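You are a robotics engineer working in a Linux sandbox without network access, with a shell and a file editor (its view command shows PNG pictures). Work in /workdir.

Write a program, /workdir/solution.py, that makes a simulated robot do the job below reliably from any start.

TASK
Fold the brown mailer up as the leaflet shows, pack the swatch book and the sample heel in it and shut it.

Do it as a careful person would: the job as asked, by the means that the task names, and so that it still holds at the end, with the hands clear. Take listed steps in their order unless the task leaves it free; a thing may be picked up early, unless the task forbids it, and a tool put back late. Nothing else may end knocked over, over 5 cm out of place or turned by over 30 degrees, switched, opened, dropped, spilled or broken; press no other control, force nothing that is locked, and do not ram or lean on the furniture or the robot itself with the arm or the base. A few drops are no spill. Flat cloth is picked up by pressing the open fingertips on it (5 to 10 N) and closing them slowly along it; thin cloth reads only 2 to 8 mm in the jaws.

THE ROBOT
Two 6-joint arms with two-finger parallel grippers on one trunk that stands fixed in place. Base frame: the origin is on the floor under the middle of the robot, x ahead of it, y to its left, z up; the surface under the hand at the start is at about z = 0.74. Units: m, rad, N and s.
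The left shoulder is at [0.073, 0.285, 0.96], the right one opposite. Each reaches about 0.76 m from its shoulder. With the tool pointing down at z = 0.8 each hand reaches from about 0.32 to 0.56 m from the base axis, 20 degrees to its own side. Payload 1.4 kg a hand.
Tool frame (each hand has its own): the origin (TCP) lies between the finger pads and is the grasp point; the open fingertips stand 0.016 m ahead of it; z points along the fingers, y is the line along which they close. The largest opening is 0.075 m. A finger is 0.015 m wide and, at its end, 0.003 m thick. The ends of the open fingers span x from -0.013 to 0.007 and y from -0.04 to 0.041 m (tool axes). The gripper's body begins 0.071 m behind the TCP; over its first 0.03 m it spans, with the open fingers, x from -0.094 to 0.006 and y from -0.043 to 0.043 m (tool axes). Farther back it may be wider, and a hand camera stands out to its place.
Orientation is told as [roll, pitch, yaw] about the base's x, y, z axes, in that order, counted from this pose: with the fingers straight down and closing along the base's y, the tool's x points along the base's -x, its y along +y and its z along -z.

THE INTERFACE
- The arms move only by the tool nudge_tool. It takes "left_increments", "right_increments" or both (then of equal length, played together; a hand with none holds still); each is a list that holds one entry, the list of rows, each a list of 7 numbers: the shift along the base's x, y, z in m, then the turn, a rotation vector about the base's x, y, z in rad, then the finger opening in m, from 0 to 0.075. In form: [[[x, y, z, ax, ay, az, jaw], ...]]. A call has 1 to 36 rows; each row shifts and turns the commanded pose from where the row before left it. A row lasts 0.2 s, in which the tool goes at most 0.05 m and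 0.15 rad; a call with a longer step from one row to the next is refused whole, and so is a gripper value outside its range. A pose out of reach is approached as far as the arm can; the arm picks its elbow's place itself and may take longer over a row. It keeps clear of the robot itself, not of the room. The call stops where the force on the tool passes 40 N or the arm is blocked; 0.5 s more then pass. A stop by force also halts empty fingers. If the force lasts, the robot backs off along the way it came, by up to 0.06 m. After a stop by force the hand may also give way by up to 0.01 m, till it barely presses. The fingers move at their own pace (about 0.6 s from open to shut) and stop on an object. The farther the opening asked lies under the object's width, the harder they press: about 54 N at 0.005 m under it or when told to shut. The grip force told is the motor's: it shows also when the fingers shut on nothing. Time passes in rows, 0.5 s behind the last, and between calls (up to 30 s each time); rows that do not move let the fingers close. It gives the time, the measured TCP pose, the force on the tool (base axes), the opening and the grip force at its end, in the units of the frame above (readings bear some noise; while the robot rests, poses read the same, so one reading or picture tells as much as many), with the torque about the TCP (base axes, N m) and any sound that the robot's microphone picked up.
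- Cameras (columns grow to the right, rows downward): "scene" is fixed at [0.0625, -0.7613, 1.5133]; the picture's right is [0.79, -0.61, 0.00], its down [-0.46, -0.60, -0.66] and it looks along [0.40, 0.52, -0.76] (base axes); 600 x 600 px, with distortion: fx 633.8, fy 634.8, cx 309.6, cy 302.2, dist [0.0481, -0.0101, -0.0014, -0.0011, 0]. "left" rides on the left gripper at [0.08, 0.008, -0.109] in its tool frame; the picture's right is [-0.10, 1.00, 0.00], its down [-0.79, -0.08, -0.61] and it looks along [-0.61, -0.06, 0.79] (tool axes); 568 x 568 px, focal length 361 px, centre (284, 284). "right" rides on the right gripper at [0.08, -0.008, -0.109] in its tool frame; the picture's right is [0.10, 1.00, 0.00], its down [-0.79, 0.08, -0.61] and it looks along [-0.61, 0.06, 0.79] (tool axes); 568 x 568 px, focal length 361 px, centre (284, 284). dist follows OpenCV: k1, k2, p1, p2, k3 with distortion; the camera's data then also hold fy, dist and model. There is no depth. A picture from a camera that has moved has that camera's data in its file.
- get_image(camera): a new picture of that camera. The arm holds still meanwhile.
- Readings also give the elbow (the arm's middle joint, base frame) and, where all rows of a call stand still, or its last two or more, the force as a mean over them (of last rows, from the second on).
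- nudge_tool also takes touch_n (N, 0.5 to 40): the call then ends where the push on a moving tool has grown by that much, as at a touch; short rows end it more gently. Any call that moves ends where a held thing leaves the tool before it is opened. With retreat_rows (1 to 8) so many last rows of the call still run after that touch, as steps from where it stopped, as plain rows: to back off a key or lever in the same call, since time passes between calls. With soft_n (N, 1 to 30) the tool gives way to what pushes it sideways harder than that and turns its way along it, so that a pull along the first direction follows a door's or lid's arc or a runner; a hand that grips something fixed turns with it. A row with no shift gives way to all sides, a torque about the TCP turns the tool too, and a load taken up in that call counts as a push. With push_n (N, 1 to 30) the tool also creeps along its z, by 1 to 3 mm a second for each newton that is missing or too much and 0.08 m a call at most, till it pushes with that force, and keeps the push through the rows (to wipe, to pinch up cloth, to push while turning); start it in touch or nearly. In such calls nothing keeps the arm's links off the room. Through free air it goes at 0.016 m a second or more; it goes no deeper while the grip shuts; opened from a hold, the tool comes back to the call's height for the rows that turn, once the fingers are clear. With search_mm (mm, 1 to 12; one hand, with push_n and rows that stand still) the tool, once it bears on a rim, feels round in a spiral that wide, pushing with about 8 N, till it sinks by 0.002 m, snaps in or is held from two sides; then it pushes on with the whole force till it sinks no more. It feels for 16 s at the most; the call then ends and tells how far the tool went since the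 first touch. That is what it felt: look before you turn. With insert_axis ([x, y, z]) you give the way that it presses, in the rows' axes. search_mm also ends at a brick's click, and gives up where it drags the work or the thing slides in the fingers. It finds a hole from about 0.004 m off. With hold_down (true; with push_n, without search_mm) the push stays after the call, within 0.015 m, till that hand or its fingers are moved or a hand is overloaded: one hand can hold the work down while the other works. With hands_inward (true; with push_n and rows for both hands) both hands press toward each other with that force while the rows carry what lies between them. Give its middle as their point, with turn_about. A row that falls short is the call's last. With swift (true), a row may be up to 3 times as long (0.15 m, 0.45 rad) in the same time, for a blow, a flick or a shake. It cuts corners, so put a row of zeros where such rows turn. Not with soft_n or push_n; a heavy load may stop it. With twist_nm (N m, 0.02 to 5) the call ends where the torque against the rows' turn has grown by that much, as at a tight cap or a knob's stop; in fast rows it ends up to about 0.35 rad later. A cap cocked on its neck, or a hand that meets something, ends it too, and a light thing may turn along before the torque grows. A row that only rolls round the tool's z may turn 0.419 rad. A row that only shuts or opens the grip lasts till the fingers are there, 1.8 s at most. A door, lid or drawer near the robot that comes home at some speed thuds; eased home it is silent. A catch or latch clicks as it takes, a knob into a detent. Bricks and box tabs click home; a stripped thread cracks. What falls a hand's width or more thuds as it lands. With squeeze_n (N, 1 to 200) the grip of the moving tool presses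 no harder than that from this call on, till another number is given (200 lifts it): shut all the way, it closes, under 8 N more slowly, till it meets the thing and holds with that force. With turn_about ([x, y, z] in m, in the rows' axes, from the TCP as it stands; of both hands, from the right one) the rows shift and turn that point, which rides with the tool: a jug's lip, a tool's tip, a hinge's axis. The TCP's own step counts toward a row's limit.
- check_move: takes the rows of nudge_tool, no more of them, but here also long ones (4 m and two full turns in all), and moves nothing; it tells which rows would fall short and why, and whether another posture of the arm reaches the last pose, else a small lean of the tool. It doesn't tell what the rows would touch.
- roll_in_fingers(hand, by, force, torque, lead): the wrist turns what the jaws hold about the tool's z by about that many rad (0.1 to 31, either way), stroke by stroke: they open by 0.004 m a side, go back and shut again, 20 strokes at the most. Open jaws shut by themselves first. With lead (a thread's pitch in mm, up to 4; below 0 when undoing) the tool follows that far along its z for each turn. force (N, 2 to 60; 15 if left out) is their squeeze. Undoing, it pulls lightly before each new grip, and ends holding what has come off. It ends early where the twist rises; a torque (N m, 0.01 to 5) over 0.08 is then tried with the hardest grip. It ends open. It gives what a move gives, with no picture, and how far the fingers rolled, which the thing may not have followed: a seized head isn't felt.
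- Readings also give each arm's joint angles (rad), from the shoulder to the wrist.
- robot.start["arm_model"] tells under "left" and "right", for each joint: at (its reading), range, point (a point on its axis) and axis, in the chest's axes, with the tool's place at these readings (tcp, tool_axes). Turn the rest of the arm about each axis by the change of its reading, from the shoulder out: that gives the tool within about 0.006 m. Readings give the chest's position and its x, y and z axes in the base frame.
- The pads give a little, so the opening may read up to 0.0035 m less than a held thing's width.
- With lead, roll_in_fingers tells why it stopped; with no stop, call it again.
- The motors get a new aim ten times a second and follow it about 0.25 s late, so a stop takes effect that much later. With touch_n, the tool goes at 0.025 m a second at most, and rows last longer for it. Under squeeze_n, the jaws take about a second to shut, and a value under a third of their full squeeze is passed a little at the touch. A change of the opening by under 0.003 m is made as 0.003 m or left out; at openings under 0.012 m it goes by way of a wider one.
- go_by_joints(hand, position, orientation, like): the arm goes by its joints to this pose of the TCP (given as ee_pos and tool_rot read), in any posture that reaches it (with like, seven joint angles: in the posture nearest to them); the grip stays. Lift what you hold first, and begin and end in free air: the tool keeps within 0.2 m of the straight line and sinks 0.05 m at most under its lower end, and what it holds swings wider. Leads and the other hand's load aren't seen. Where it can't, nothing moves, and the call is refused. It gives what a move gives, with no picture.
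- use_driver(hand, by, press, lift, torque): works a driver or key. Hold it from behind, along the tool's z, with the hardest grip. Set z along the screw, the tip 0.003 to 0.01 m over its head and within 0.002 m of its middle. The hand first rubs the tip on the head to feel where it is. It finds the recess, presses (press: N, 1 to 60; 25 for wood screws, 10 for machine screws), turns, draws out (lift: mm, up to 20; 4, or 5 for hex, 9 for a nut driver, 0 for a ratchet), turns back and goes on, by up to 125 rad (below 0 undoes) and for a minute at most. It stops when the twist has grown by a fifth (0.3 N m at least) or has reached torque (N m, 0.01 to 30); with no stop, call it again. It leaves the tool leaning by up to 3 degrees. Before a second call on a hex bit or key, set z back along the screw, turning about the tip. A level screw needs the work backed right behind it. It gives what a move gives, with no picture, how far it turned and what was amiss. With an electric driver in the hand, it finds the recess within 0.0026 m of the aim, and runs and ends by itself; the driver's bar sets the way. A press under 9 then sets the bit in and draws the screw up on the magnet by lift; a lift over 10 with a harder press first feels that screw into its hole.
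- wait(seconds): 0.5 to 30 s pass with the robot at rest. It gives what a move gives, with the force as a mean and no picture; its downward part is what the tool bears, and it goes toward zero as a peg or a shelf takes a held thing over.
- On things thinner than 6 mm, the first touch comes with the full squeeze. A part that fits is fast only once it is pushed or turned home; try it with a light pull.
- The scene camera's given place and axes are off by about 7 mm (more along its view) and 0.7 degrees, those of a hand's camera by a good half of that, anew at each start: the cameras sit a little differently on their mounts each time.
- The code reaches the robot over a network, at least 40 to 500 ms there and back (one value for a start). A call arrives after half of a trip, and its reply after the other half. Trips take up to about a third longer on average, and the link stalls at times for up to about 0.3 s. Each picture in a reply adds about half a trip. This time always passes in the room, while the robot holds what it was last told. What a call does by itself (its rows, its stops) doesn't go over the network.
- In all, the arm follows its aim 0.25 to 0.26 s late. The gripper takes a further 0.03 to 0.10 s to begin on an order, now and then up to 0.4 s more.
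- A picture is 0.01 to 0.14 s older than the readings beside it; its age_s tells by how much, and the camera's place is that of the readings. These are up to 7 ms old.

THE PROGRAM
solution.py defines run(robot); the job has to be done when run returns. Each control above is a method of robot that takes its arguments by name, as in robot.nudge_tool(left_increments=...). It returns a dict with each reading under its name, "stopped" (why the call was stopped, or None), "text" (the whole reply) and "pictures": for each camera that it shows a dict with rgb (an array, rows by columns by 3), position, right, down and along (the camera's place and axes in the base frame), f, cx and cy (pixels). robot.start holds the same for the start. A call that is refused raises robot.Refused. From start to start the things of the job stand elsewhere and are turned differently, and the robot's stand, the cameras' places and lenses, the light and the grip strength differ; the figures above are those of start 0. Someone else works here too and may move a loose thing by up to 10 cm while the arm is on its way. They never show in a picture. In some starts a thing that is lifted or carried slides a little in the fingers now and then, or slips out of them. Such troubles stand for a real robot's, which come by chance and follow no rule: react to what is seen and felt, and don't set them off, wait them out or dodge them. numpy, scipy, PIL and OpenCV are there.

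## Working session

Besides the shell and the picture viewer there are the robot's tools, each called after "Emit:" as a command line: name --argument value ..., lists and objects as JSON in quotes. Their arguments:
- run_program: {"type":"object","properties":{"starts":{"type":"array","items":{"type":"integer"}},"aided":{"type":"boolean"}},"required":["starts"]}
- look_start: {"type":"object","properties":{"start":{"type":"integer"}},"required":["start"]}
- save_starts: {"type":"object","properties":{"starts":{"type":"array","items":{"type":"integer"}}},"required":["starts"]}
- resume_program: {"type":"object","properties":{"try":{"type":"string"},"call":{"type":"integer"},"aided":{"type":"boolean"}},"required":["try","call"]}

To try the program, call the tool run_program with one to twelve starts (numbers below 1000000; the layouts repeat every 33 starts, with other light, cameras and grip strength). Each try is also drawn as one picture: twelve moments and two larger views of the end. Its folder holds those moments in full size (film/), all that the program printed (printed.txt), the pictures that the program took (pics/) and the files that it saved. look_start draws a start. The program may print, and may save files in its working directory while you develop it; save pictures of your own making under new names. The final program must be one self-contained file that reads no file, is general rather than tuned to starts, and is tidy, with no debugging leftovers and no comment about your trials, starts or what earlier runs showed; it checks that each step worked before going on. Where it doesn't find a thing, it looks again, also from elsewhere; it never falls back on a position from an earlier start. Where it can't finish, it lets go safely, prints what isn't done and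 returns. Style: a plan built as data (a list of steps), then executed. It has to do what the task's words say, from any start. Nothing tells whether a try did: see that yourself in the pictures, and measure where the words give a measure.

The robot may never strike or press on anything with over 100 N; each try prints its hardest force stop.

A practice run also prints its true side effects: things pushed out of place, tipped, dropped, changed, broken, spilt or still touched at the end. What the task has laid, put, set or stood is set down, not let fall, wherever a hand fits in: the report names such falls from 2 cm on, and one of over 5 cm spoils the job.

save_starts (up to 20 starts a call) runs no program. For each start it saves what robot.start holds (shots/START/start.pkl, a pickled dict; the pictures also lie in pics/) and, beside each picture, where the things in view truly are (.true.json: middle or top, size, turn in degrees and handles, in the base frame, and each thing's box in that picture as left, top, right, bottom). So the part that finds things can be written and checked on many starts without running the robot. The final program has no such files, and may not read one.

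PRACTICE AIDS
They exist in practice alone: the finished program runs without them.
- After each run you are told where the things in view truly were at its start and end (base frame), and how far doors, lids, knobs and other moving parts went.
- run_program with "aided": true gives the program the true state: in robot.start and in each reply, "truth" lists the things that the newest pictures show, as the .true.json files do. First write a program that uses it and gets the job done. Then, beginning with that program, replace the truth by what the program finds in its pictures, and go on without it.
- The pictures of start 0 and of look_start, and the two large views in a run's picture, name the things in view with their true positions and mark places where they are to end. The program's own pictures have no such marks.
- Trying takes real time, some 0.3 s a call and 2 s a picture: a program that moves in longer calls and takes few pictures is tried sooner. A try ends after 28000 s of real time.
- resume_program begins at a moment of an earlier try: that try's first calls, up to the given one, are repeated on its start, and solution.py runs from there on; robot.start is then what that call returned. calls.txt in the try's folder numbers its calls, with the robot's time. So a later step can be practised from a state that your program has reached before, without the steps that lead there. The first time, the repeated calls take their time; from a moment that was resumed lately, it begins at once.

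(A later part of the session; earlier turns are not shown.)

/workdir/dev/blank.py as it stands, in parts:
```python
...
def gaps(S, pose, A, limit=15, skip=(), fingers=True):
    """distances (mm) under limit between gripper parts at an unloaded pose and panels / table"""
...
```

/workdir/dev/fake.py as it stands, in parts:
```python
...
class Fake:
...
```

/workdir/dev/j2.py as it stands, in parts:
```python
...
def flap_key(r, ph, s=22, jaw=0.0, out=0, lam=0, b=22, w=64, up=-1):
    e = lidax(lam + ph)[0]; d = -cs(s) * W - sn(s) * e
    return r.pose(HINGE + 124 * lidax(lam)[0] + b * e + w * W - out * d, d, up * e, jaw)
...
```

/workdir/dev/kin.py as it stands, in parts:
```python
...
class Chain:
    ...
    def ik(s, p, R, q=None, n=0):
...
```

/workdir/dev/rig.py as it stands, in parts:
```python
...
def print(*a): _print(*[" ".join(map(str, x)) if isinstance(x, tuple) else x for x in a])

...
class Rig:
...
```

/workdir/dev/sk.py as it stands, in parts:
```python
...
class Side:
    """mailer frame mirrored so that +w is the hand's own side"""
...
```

Emit:
resume_program --try "067_start5" --call 307 --aided true

```text
start 5: the program crashed; ended at 805 s after 22 calls; force stops 0; side effects: mailer lid is still touched; mailer flap is still touched; picture: runs/070_start5/film.png
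truly, at the start (base frame, m): brown mailer middle [0.395, -0.087, 0.741], turned -88.0 degrees; swatch book middle [0.324, 0.266, 0.748], turned 124.0 degrees; brown mailer inside top [0.399, -0.087, 0.743], turned -88.0 degrees; sample heel middle [0.369, -0.461, 0.748], turned 30.0 degrees; brown mailer left front ear middle [0.297, 0.039, 0.741], turned to -0.0 degrees (shut 90.0, open 0.0); brown mailer left wall top middle [0.39, 0.083, 0.741], turned to 0.0 degrees (shut 90.0, open 0.0); brown mailer left outer wall middle [0.391, 0.048, 0.741], turned to 0.0 degrees (shut 90.0, open 0.0); brown mailer left inner wall middle [0.389, 0.117, 0.741], turned to 0.0 degrees (shut 90.0, open 0.0); brown mailer right front ear middle [0.305, -0.218, 0.741], turned to -0.0 degrees (shut 90.0, open 0.0); brown mailer left back ear middle [0.485, 0.045, 0.741], turned to 0.0 degrees (shut 90.0, open 0.0); brown mailer right outer wall middle [0.4, -0.222, 0.741], turned to 0.0 degrees (shut 90.0, open 0.0); brown mailer right wall top middle [0.401, -0.257, 0.741], turned to 0.0 degrees (shut 90.0, open 0.0); brown mailer right inner wall middle [0.402, -0.291, 0.741], turned to 0.0 degrees (shut 90.0, open 0.0); brown mailer front wall middle [0.3, -0.09, 0.741], turned to 0.0 degrees (shut 90.0, open 0.0); brown mailer right back ear middle [0.494, -0.212, 0.741], turned to 0.0 degrees (shut 90.0, open 0.0); brown mailer back wall middle [0.491, -0.084, 0.741], turned to -0.0 degrees (shut 90.0, open 0.0)
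truly, at the end (base frame, m): brown mailer middle [0.433, -0.003, 0.741], turned -84.0 degrees; swatch book middle [0.422, 0.043, 0.751], turned 179.0 degrees; brown mailer back wall middle [0.496, 0.003, 0.773], turned to 91.2 degrees (shut 90.0, open 0.0); brown mailer tuck flap middle [0.419, -0.005, 0.879], turned to 133.5 degrees (shut 90.0, open 0.0); brown mailer right lid wing middle [0.45, -0.096, 0.843], turned to 85.9 degrees (shut 90.0, open 0.0); brown mailer lid middle [0.46, -0.001, 0.856], turned to 33.6 degrees (shut 90.0, open 0.0); brown mailer left inner wall middle [0.423, 0.093, 0.773], turned to 87.5 degrees (shut 90.0, open 0.0); brown mailer left outer wall middle [0.422, 0.1, 0.773], turned to 89.6 degrees (shut 90.0, open 0.0); brown mailer left wall top middle [0.423, 0.096, 0.804], turned to 91.9 degrees (shut 90.0, open 0.0); brown mailer left lid wing middle [0.431, 0.089, 0.843], turned to 90.8 degrees (shut 90.0, open 0.0); brown mailer left front ear middle [0.388, 0.093, 0.772], turned to 89.6 degrees (shut 90.0, open 0.0); brown mailer front wall middle [0.369, -0.01, 0.773], turned to 89.9 degrees (shut 90.0, open 0.0); orange t-shirt middle [0.634, 0.392, 0.782], its own corners (two of the hem, then the upper outer ends) [[0.625, 0.487, 0.744], [0.652, 0.383, 0.742], [0.501, 0.47, 0.753], [0.692, 0.462, 0.741]], the middle of its top edge [0.601, 0.282, 0.744], 12% lying open; mailer leaflet middle [0.828, -0.169, 0.873], turned -106.0 degrees
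truly, parts that move: brown mailer left front ear turns from 90 (shut) to 0 (open) degrees: -0 at the start, -0 to 89.6 on the way, 89.6 at the end; brown mailer left wall top turns from 90 (shut) to 0 (open) degrees: 0 at the start, 0 to 92.1 on the way, 91.9 at the end; brown mailer left outer wall turns from 90 (shut) to 0 (open) degrees: 0 at the start, 0 to 89.6 on the way, 89.6 at the end; brown mailer left inner wall turns from 90 (shut) to 0 (open) degrees: 0 at the start, 0 to 87.5 on the way, 87.5 at the end; brown mailer right front ear turns from 90 (shut) to 0 (open) degrees: -0 at the start, -0 to -0 on the way, -0 at the end; brown mailer left back ear turns from 90 (shut) to 0 (open) degrees: 0 at the start, 0 to 0 on the way, 0 at the end; brown mailer right outer wall turns from 90 (shut) to 0 (open) degrees: 0 at the start, 0 to 89.6 on the way, 89.6 at the end; brown mailer right wall top turns from 90 (shut) to 0 (open) degrees: 0 at the start, 0 to 82.7 on the way, 82.7 at the end
[79.2 25.3  7. ] 321
at [ 58  46 189] [ 0 -1  0] llw91 rlw83 tf54 424,-1,0 #323
0 [-4 -1 -3] [ 46  46 179] [ 0 -1 -3] llw91 l10 rlw83 tf61 424,-1,0 #324
1 [-1  0  3] [ 44  44 180] [ 1 -1 -6] llw91 l12 rlw83 tf70 424,-1,0 #325
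2 [-2  4  9] [ 39  41 181] [ 3 -1 -8] llw91 l14 rlw83 tf86 424,-1,0 #326
3 [-13   5   9] [ 25  40 176] [  5  -2 -11] llw91 l21 rlw83 tf97 424,-1,0 #327
4 [-17   6  10] [ 20  38 173] [  8  -3 -13] llw91 l26 rlw83 tf111 424,-1,0 #328
   stopped: stopped in row 3 (right hand): the held thing left the tool; the commanded pose is now the measured one
Traceback (most recent call last):
  File "/workdir/dev/j4.py", line 26, in run
    r = Side(g, R); rep = reporter(g, r); close(g, r, rep); g.expect(lid=90, flap=90); park(g, R); g.move({L: l.up}, v=0.02); park(g, L); wait(g, 10); g.pic('right'); g.pic('left'); rep('end')
                                          ~~~~~^^^^^^^^^^^
  File "/workdir/dev/j4.py", line 17, in close
    track(g, h, [S(*k, a=29, b=b, oa=3.5, ob=3.5) for *k, b in ((0, 70, 0, 3, 36), (2, 85, 0, 5, 36), (4, 100, 1, 6, 36), (6, 113, 3, 7, 36), (8, 125, 5, 7, 36), (20, 125, 6, 6, 35), (32, 123, 5, 5, 34), (44, 121, 5, 5, 32), (55, 119, 4, 4, 30), (64, 118, 4, 4, 28), (72, 116, 4, 4, 26))], rep)
    ~~~~~^^^^^^^^^^^^^^^^^^^^^^^^^^^^^^^^^^^^^^^^^^^^^^^^^^^^^^^^^^^^^^^^^^^^^^^^^^^^^^^^^^^^^^^^^^^^^^^^^^^^^^^^^^^^^^^^^^^^^^^^^^^^^^^^^^^^^^^^^^^^^^^^^^^^^^^^^^^^^^^^^^^^^^^^^^^^^^^^^^^^^^^^^^^^^^^^^^^^^^^^^^^^^^^^^^^^^^^^^^^^^^^^^^^^^^^^^^^^^^^^^^^^^^^^^^^^^^^^^^^^^^^^^^^^^^^^^^^^^^^^^^^^^
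  File "/workdir/dev/j4.py", line 5, in track
    p, R = h.chain.fk(h.chain.ik(k[0], k[1])[0] + dq); g.move({h: [Key((p, R, k[2]), k.nom)]}, **dict(dict(v=0.012, hold=1), **kw))
                                                       ~~~~~~^^^^^^^^^^^^^^^^^^^^^^^^^^^^^^^^^^^^^^^^^^^^^^^^^^^^^^^^^^^^^^^^^^^^^^
  File "/workdir/dev/rig.py", line 99, in move
    if 'touch_n' not in opt: raise RuntimeError('stopped')
                             ^^^^^^^^^^^^^^^^^^^^^^^^^^^^^
RuntimeError: stopped
```

```bash
cd /workdir
cat > dev/t27.py <<'EOF'
from fake import *
from j2 import *
import blank, io, contextlib
A0 = dict(front=90, back=90, fear=90, bear=90, outer=90, top=90, inner=90, wing=-10)
g = Rig(Fake(5, (0.465, 0, 0)))
for x0 in (0.465, 0.49):
  for y0 in (0, -0.03, 0.03):
   for s, up, b, w in ((22, -1, 22, 64), (14, -1, 22, 64), (22, 1, 30, 68), (16, 1, 30, 68)):
    r = Side(g, g.R, (x0, y0), 0); ok = []; G = {}; j5 = 9
    for ph in range(0, 150, 3):
        lam = -12 * np.clip((ph - 80) / 30, 0, 1)
        with contextlib.redirect_stdout(io.StringIO()): k = flap_key(r, ph, s, up=up, b=b, w=w, lam=lam)
        q, e = g.R.chain.ik(*k.nom[:2])
        if e == 0:
            ok.append(ph); j5 = min(j5, q[4])
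            if ph % 30 == 0:
                for n, d in blank.gaps(r, k, dict(A0, flap=ph, lid=lam), 8, skip=('flap',)).items(): G[n] = min(d, G.get(n, 99))
    print(x0, y0, s, up, ok[0], ok[-1], round(j5, 2), G)
EOF
cd dev && python3 t27.py
```

```text
0.465 0 22 -1 0 108 0.42 {}
0.465 0 14 -1 0 111 0.28 {}
0.465 0 22 1 0 120 0.4 {'f:wingR': 1}
0.465 0 16 1 0 126 0.29 {'f:wingR': 0}
0.465 -0.03 22 -1 0 105 0.4 {}
0.465 -0.03 14 -1 0 111 0.26 {}
0.465 -0.03 22 1 0 117 0.39 {}
0.465 -0.03 16 1 0 123 0.28 {'f:wingR': 0}
0.465 0.03 22 -1 0 111 0.45 {}
0.465 0.03 14 -1 0 114 0.32 {}
0.465 0.03 22 1 0 123 0.41 {'f:wingR': 1}
0.465 0.03 16 1 9 132 0.34 {'f:wingR': 0}
0.49 0 22 -1 0 111 0.42 {}
0.49 0 14 -1 0 117 0.28 {}
0.49 0 22 1 0 126 0.39 {'f:wingR': 1}
0.49 0 16 1 0 132 0.29 {'f:wingR': 0}
0.49 -0.03 22 -1 0 111 0.4 {}
0.49 -0.03 14 -1 0 114 0.26 {}
0.49 -0.03 22 1 0 123 0.39 {'f:wingR': 1}
0.49 -0.03 16 1 0 126 0.28 {'f:wingR': 0}
0.49 0.03 22 -1 0 114 0.44 {}
0.49 0.03 14 -1 0 120 0.31 {}
0.49 0.03 22 1 0 129 0.41 {'f:wingR': 1}
0.49 0.03 16 1 3 138 0.32 {'f:wingR': 0}
```

```bash
cd /workdir && ls dev && cat dev/j2.py dev/j4.py && cat solution.py use.sh
```

```text
__pycache__
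blank.py
col.json
col.py
coll.pkl
coll2.pkl
coll_a.pkl
coll_b.pkl
e1.py
e10.py
e11.py
e11b.py
e12.py
e13.py
e14.py
e15.py
e2.py
e3.py
e4.py
e5.py
e6.py
e7.py
e8.py
e9.py
f1.py
f2.py
f3.py
fake.py
g0.py
g1.py
g2.py
g3.py
g4.py
g5.py
h1.py
h2.py
i1.py
i2.py
i3.py
i4.py
i5.py
j1.py
j2.py
j3.py
j4.py
kin.py
mont.py
opt.py
rect.py
rig.py
sk.py
t1.py
t10.py
t11.py
t12.py
t13.py
t14.py
t15.py
t16.py
t17.py
t18.py
t19.py
t2.py
t20.py
t21.py
t22.py
t23.py
t24.py
t25.py
t26.py
t27.py
t3.py
t4.py
t5.py
t6.py
t7.py
t8.py
t9.py
w.py
from j1 import *
GZ[:] = 42, 50, 0.9; SKIP[0] = ('lbe', 'lfe', 'liw', 'low', 'lwt', 'rbe', 'rfe', 'riw', 'row', 'rwt')
def lidax(lam): return np.array([-sn(lam), 0, cs(lam)]), np.array([-cs(lam), 0, -sn(lam)])
HINGE = np.array([65, 0, 64.5]); W = np.array([0, 1., 0])
def flap_key(r, ph, s=22, jaw=0.0, out=0, lam=0, b=22, w=64, up=-1):
    e = lidax(lam + ph)[0]; d = -cs(s) * W - sn(s) * e
    return r.pose(HINGE + 124 * lidax(lam)[0] + b * e + w * W - out * d, d, up * e, jaw)
WING = np.array([(-30, 30, 15, 0), (160, 30, 20, 0)])
def wing_key(r, ph, f=0, off=5, l=42, z=124, back=0):
    a = cs(ph) * W + sn(ph) * np.array([-1, 0, 0]); n = -sn(ph) * W + cs(ph) * np.array([-1, 0, 0]); o = [np.interp(ph, WING[:, 0], WING[:, i]) for i in (1, 2, 3)]
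    return fing(r, np.array([65, 92, z]) + l * a - off * n - back * axes(*o)[0], o, f * n)
def straddle(r, lam, ph, fa=0, fb=0, oa=4, ob=4, out=0, a=25, b=30, s=28, w=52):
    (e, n), (e2, n2) = lidax(lam), lidax(lam + ph); d = axes(s, np.interp(lam, (0, 60), (0, 9)), 0)[0]
    A = HINGE + (124 - a) * e - oa * n; B = HINGE + 124 * e + b * e2 - ob * n2; dw = (B - A) @ d / -d[1] / 2
    A = A + (w - dw) * W - out * d; B = B + (w + dw) * W - out * d; x = np.cross(B - A, d); x = x * np.sign(x @ (n + n2))
    R = frame(r.M @ d, r.M @ x); c = r.W((A + B) / 2); jaw = min(0.075, np.linalg.norm(B - A) / 1000)
    return Key((*loadw(r.h, tcp(c, R), R, [(r.W(A), r.M @ (fa * n)), (r.W(B), r.M @ (fb * n2))]), jaw), (tcp(c, R), R, jaw))
def away(g, r): g.travel({r.h: [fing(r, (-40, 250, 170), (55, 25, 0))]}); park(g, r.h)
def flap(g, r, rep):
    h = r.h; g.travel({h: [flap_key(r, 0, jaw=0.05, out=70)]}); g.move({h: [flap_key(r, 0, jaw=0.05)]}, v=0.02); g.move({h: [flap_key(r, 0, jaw=0.015), flap_key(r, 0)]}, hold=3); rep('pinch'); print(h.gap)
    for A in ((15, 30, 45), (60, 75, 90)): g.move({h: [flap_key(r, p) for p in A]}, hold=2); rep(A[-1]); print(h.gap)
    g.move({h: [flap_key(r, 102, lam=-10)]}, hold=20); rep(102)
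    g.move({h: [flap_key(r, 80), flap_key(r, 58)]}, hold=1); g.move({h: [flap_key(r, 58, jaw=0.03)]}, hold=2); g.move({h: [flap_key(r, 58, jaw=0.03, out=60)]}, hold=1); rep('rel'); g.expect(flap=55)
def wing(g, r, rep, top=150):
    h = r.h; g.travel({h: [wing_key(r, 0, off=30, back=70)]}); g.move({h: [wing_key(r, 0, off=30)]}, v=0.02)
    for A in ((0, 15, 30, 45), (60, 80, 100), (125, top)): g.move({h: [wing_key(r, p, 3) for p in A]}, v=0.012, hold=1); rep(A[-1])
    wait(g, 6); rep('dwelt')
    g.move({h: [wing_key(r, 125), wing_key(r, 100), wing_key(r, 80, off=12), wing_key(r, 80, off=12, back=60)]}, v=0.02, hold=1); rep('rel'); g.expect(**{'wing' + h.name[0].upper(): 88})
def run(robot):
    g = Rig(robot); L, R = g.L, g.R; g.expect(front=90, back=90, fear=88, bear=88, outer=90, top=90, inner=90)
    T = grip(g, L, 90, (0.467, 0)); g.pic('left'); g.pic('scene'); r = Side(g, R); rep = reporter(g, r); rep('held')
    flap(g, r, rep); g.travel({R: [flap_key(r, 40, jaw=0.01, out=120)]}); wing(g, r, rep); away(g, r); ungrip(g, T, 90); park(g, L); g.pic('left')
    T = grip(g, R, 90, (0.467, 0)); g.pic('right'); r = Side(g, L); rep = reporter(g, r); wing(g, r, rep); away(g, r); ungrip(g, T, 90); park(g, R); g.pic('right'); g.pic('left'); rep('end')
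from j2 import *
def track(g, h, keys, rep=None, gain=0.8, lim=8, **kw):
    dq = getattr(h, 'dq', np.zeros(6))
    for i, k in enumerate(keys):
        p, R = h.chain.fk(h.chain.ik(k[0], k[1])[0] + dq); g.move({h: [Key((p, R, k[2]), k.nom)]}, **dict(dict(v=0.012, hold=1), **kw))
        e = h.chain.ik(*k.nom[:2])[0] - h.chain.ik(h.p, h.R)[0]; m = lim * np.array([.45, .45, .35, .25, .2, .06]) / KJ
        dq = np.clip(dq + gain * e, -m, m)
        if rep: rep((i, ((h.p - k.nom[0]) * 1000).round().astype(int)))
    h.dq = dq
def backstop(g, l):
    o = (33, 0, 0); h = l.h; P = lambda u, w, z, f=0: fing(l, (u, w, z), o, (0, 0, -f))
    g.travel({h: [fing(l, (-20, 260, 130), (55, 15, 0)), P(70, 190, 90)]}); g.move({h: [P(88, 130, 45), P(88, 25, 25)]}, v=0.025); g.move({h: [P(76, 25, 8), P(76, 25, 2), P(76, 25, 2, 8)]}, v=0.01, hold=1)
    l.up = [P(76, 25, 2), P(88, 25, 25), P(88, 130, 45), P(70, 190, 90), fing(l, (-20, 260, 130), (55, 15, 0))]
def close(g, r, rep):
    h = r.h; S = lambda *a, **k: straddle(r, *a, **dict(dict(w=45), **k))
    g.travel({h: [fing(r, (-20, 250, 220), (45, 15, 0)), S(0, 55, oa=12, ob=10, b=36, out=80)]}); g.move({h: [S(0, 55, oa=12, ob=10, b=36)]}, v=0.015, hold=1); rep('at')
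    track(g, h, [S(*k, a=29, b=b, oa=3.5, ob=3.5) for *k, b in ((0, 70, 0, 3, 36), (2, 85, 0, 5, 36), (4, 100, 1, 6, 36), (6, 113, 3, 7, 36), (8, 125, 5, 7, 36), (20, 125, 6, 6, 35), (32, 123, 5, 5, 34), (44, 121, 5, 5, 32), (55, 119, 4, 4, 30), (64, 118, 4, 4, 28), (72, 116, 4, 4, 26))], rep)
    g.move({h: [S(75, 103, 3, 0, a=29, ob=6, b=18), S(76, 100, 3, 0, ob=22, b=18)]}, v=0.008, hold=2); rep('open')
    g.move({h: [S(84, 95, 4, 0, ob=25, b=22)]}, v=0.008, hold=2); rep(84)
    g.move({h: [S(90, 90, 8, 0, ob=25, b=24)]}, v=0.008, hold=2); rep(90)
    g.move({h: [S(88, 90, ob=25, b=24, out=90)]}, v=0.015, hold=2); rep('off')
def run(robot):
    g = Rig(robot); L, R = g.L, g.R; g.expect(front=90, back=90, fear=88, bear=88, outer=90, top=90, inner=90, wing=88, flap=53)
    SKIP[0] += ('bw', 'fw')
    T = grip(g, R, 90, (0.415, 0), f=3); g.expect((0.415, 0)); ungrip(g, T, 90); park(g, R); g.pic('left'); l = Side(g, L); backstop(g, l); g.pic('right'); print(l.tip(), g.n)
    r = Side(g, R); rep = reporter(g, r); close(g, r, rep); g.expect(lid=90, flap=90); park(g, R); g.move({L: l.up}, v=0.02); park(g, L); wait(g, 10); g.pic('right'); g.pic('left'); rep('end')
import sys; sys.path.insert(0, '/workdir/dev')
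import rig; rig.RESUME = ('067_start5', int('0307'))
from j4 import run
#!/bin/bash
# use.sh MODULE [TRY CALL]
cat > /workdir/solution.py <<EOT
import sys; sys.path.insert(0, '/workdir/dev')
import rig; rig.RESUME = ('$2', int('0$3'))
from $1 import run
EOT
```

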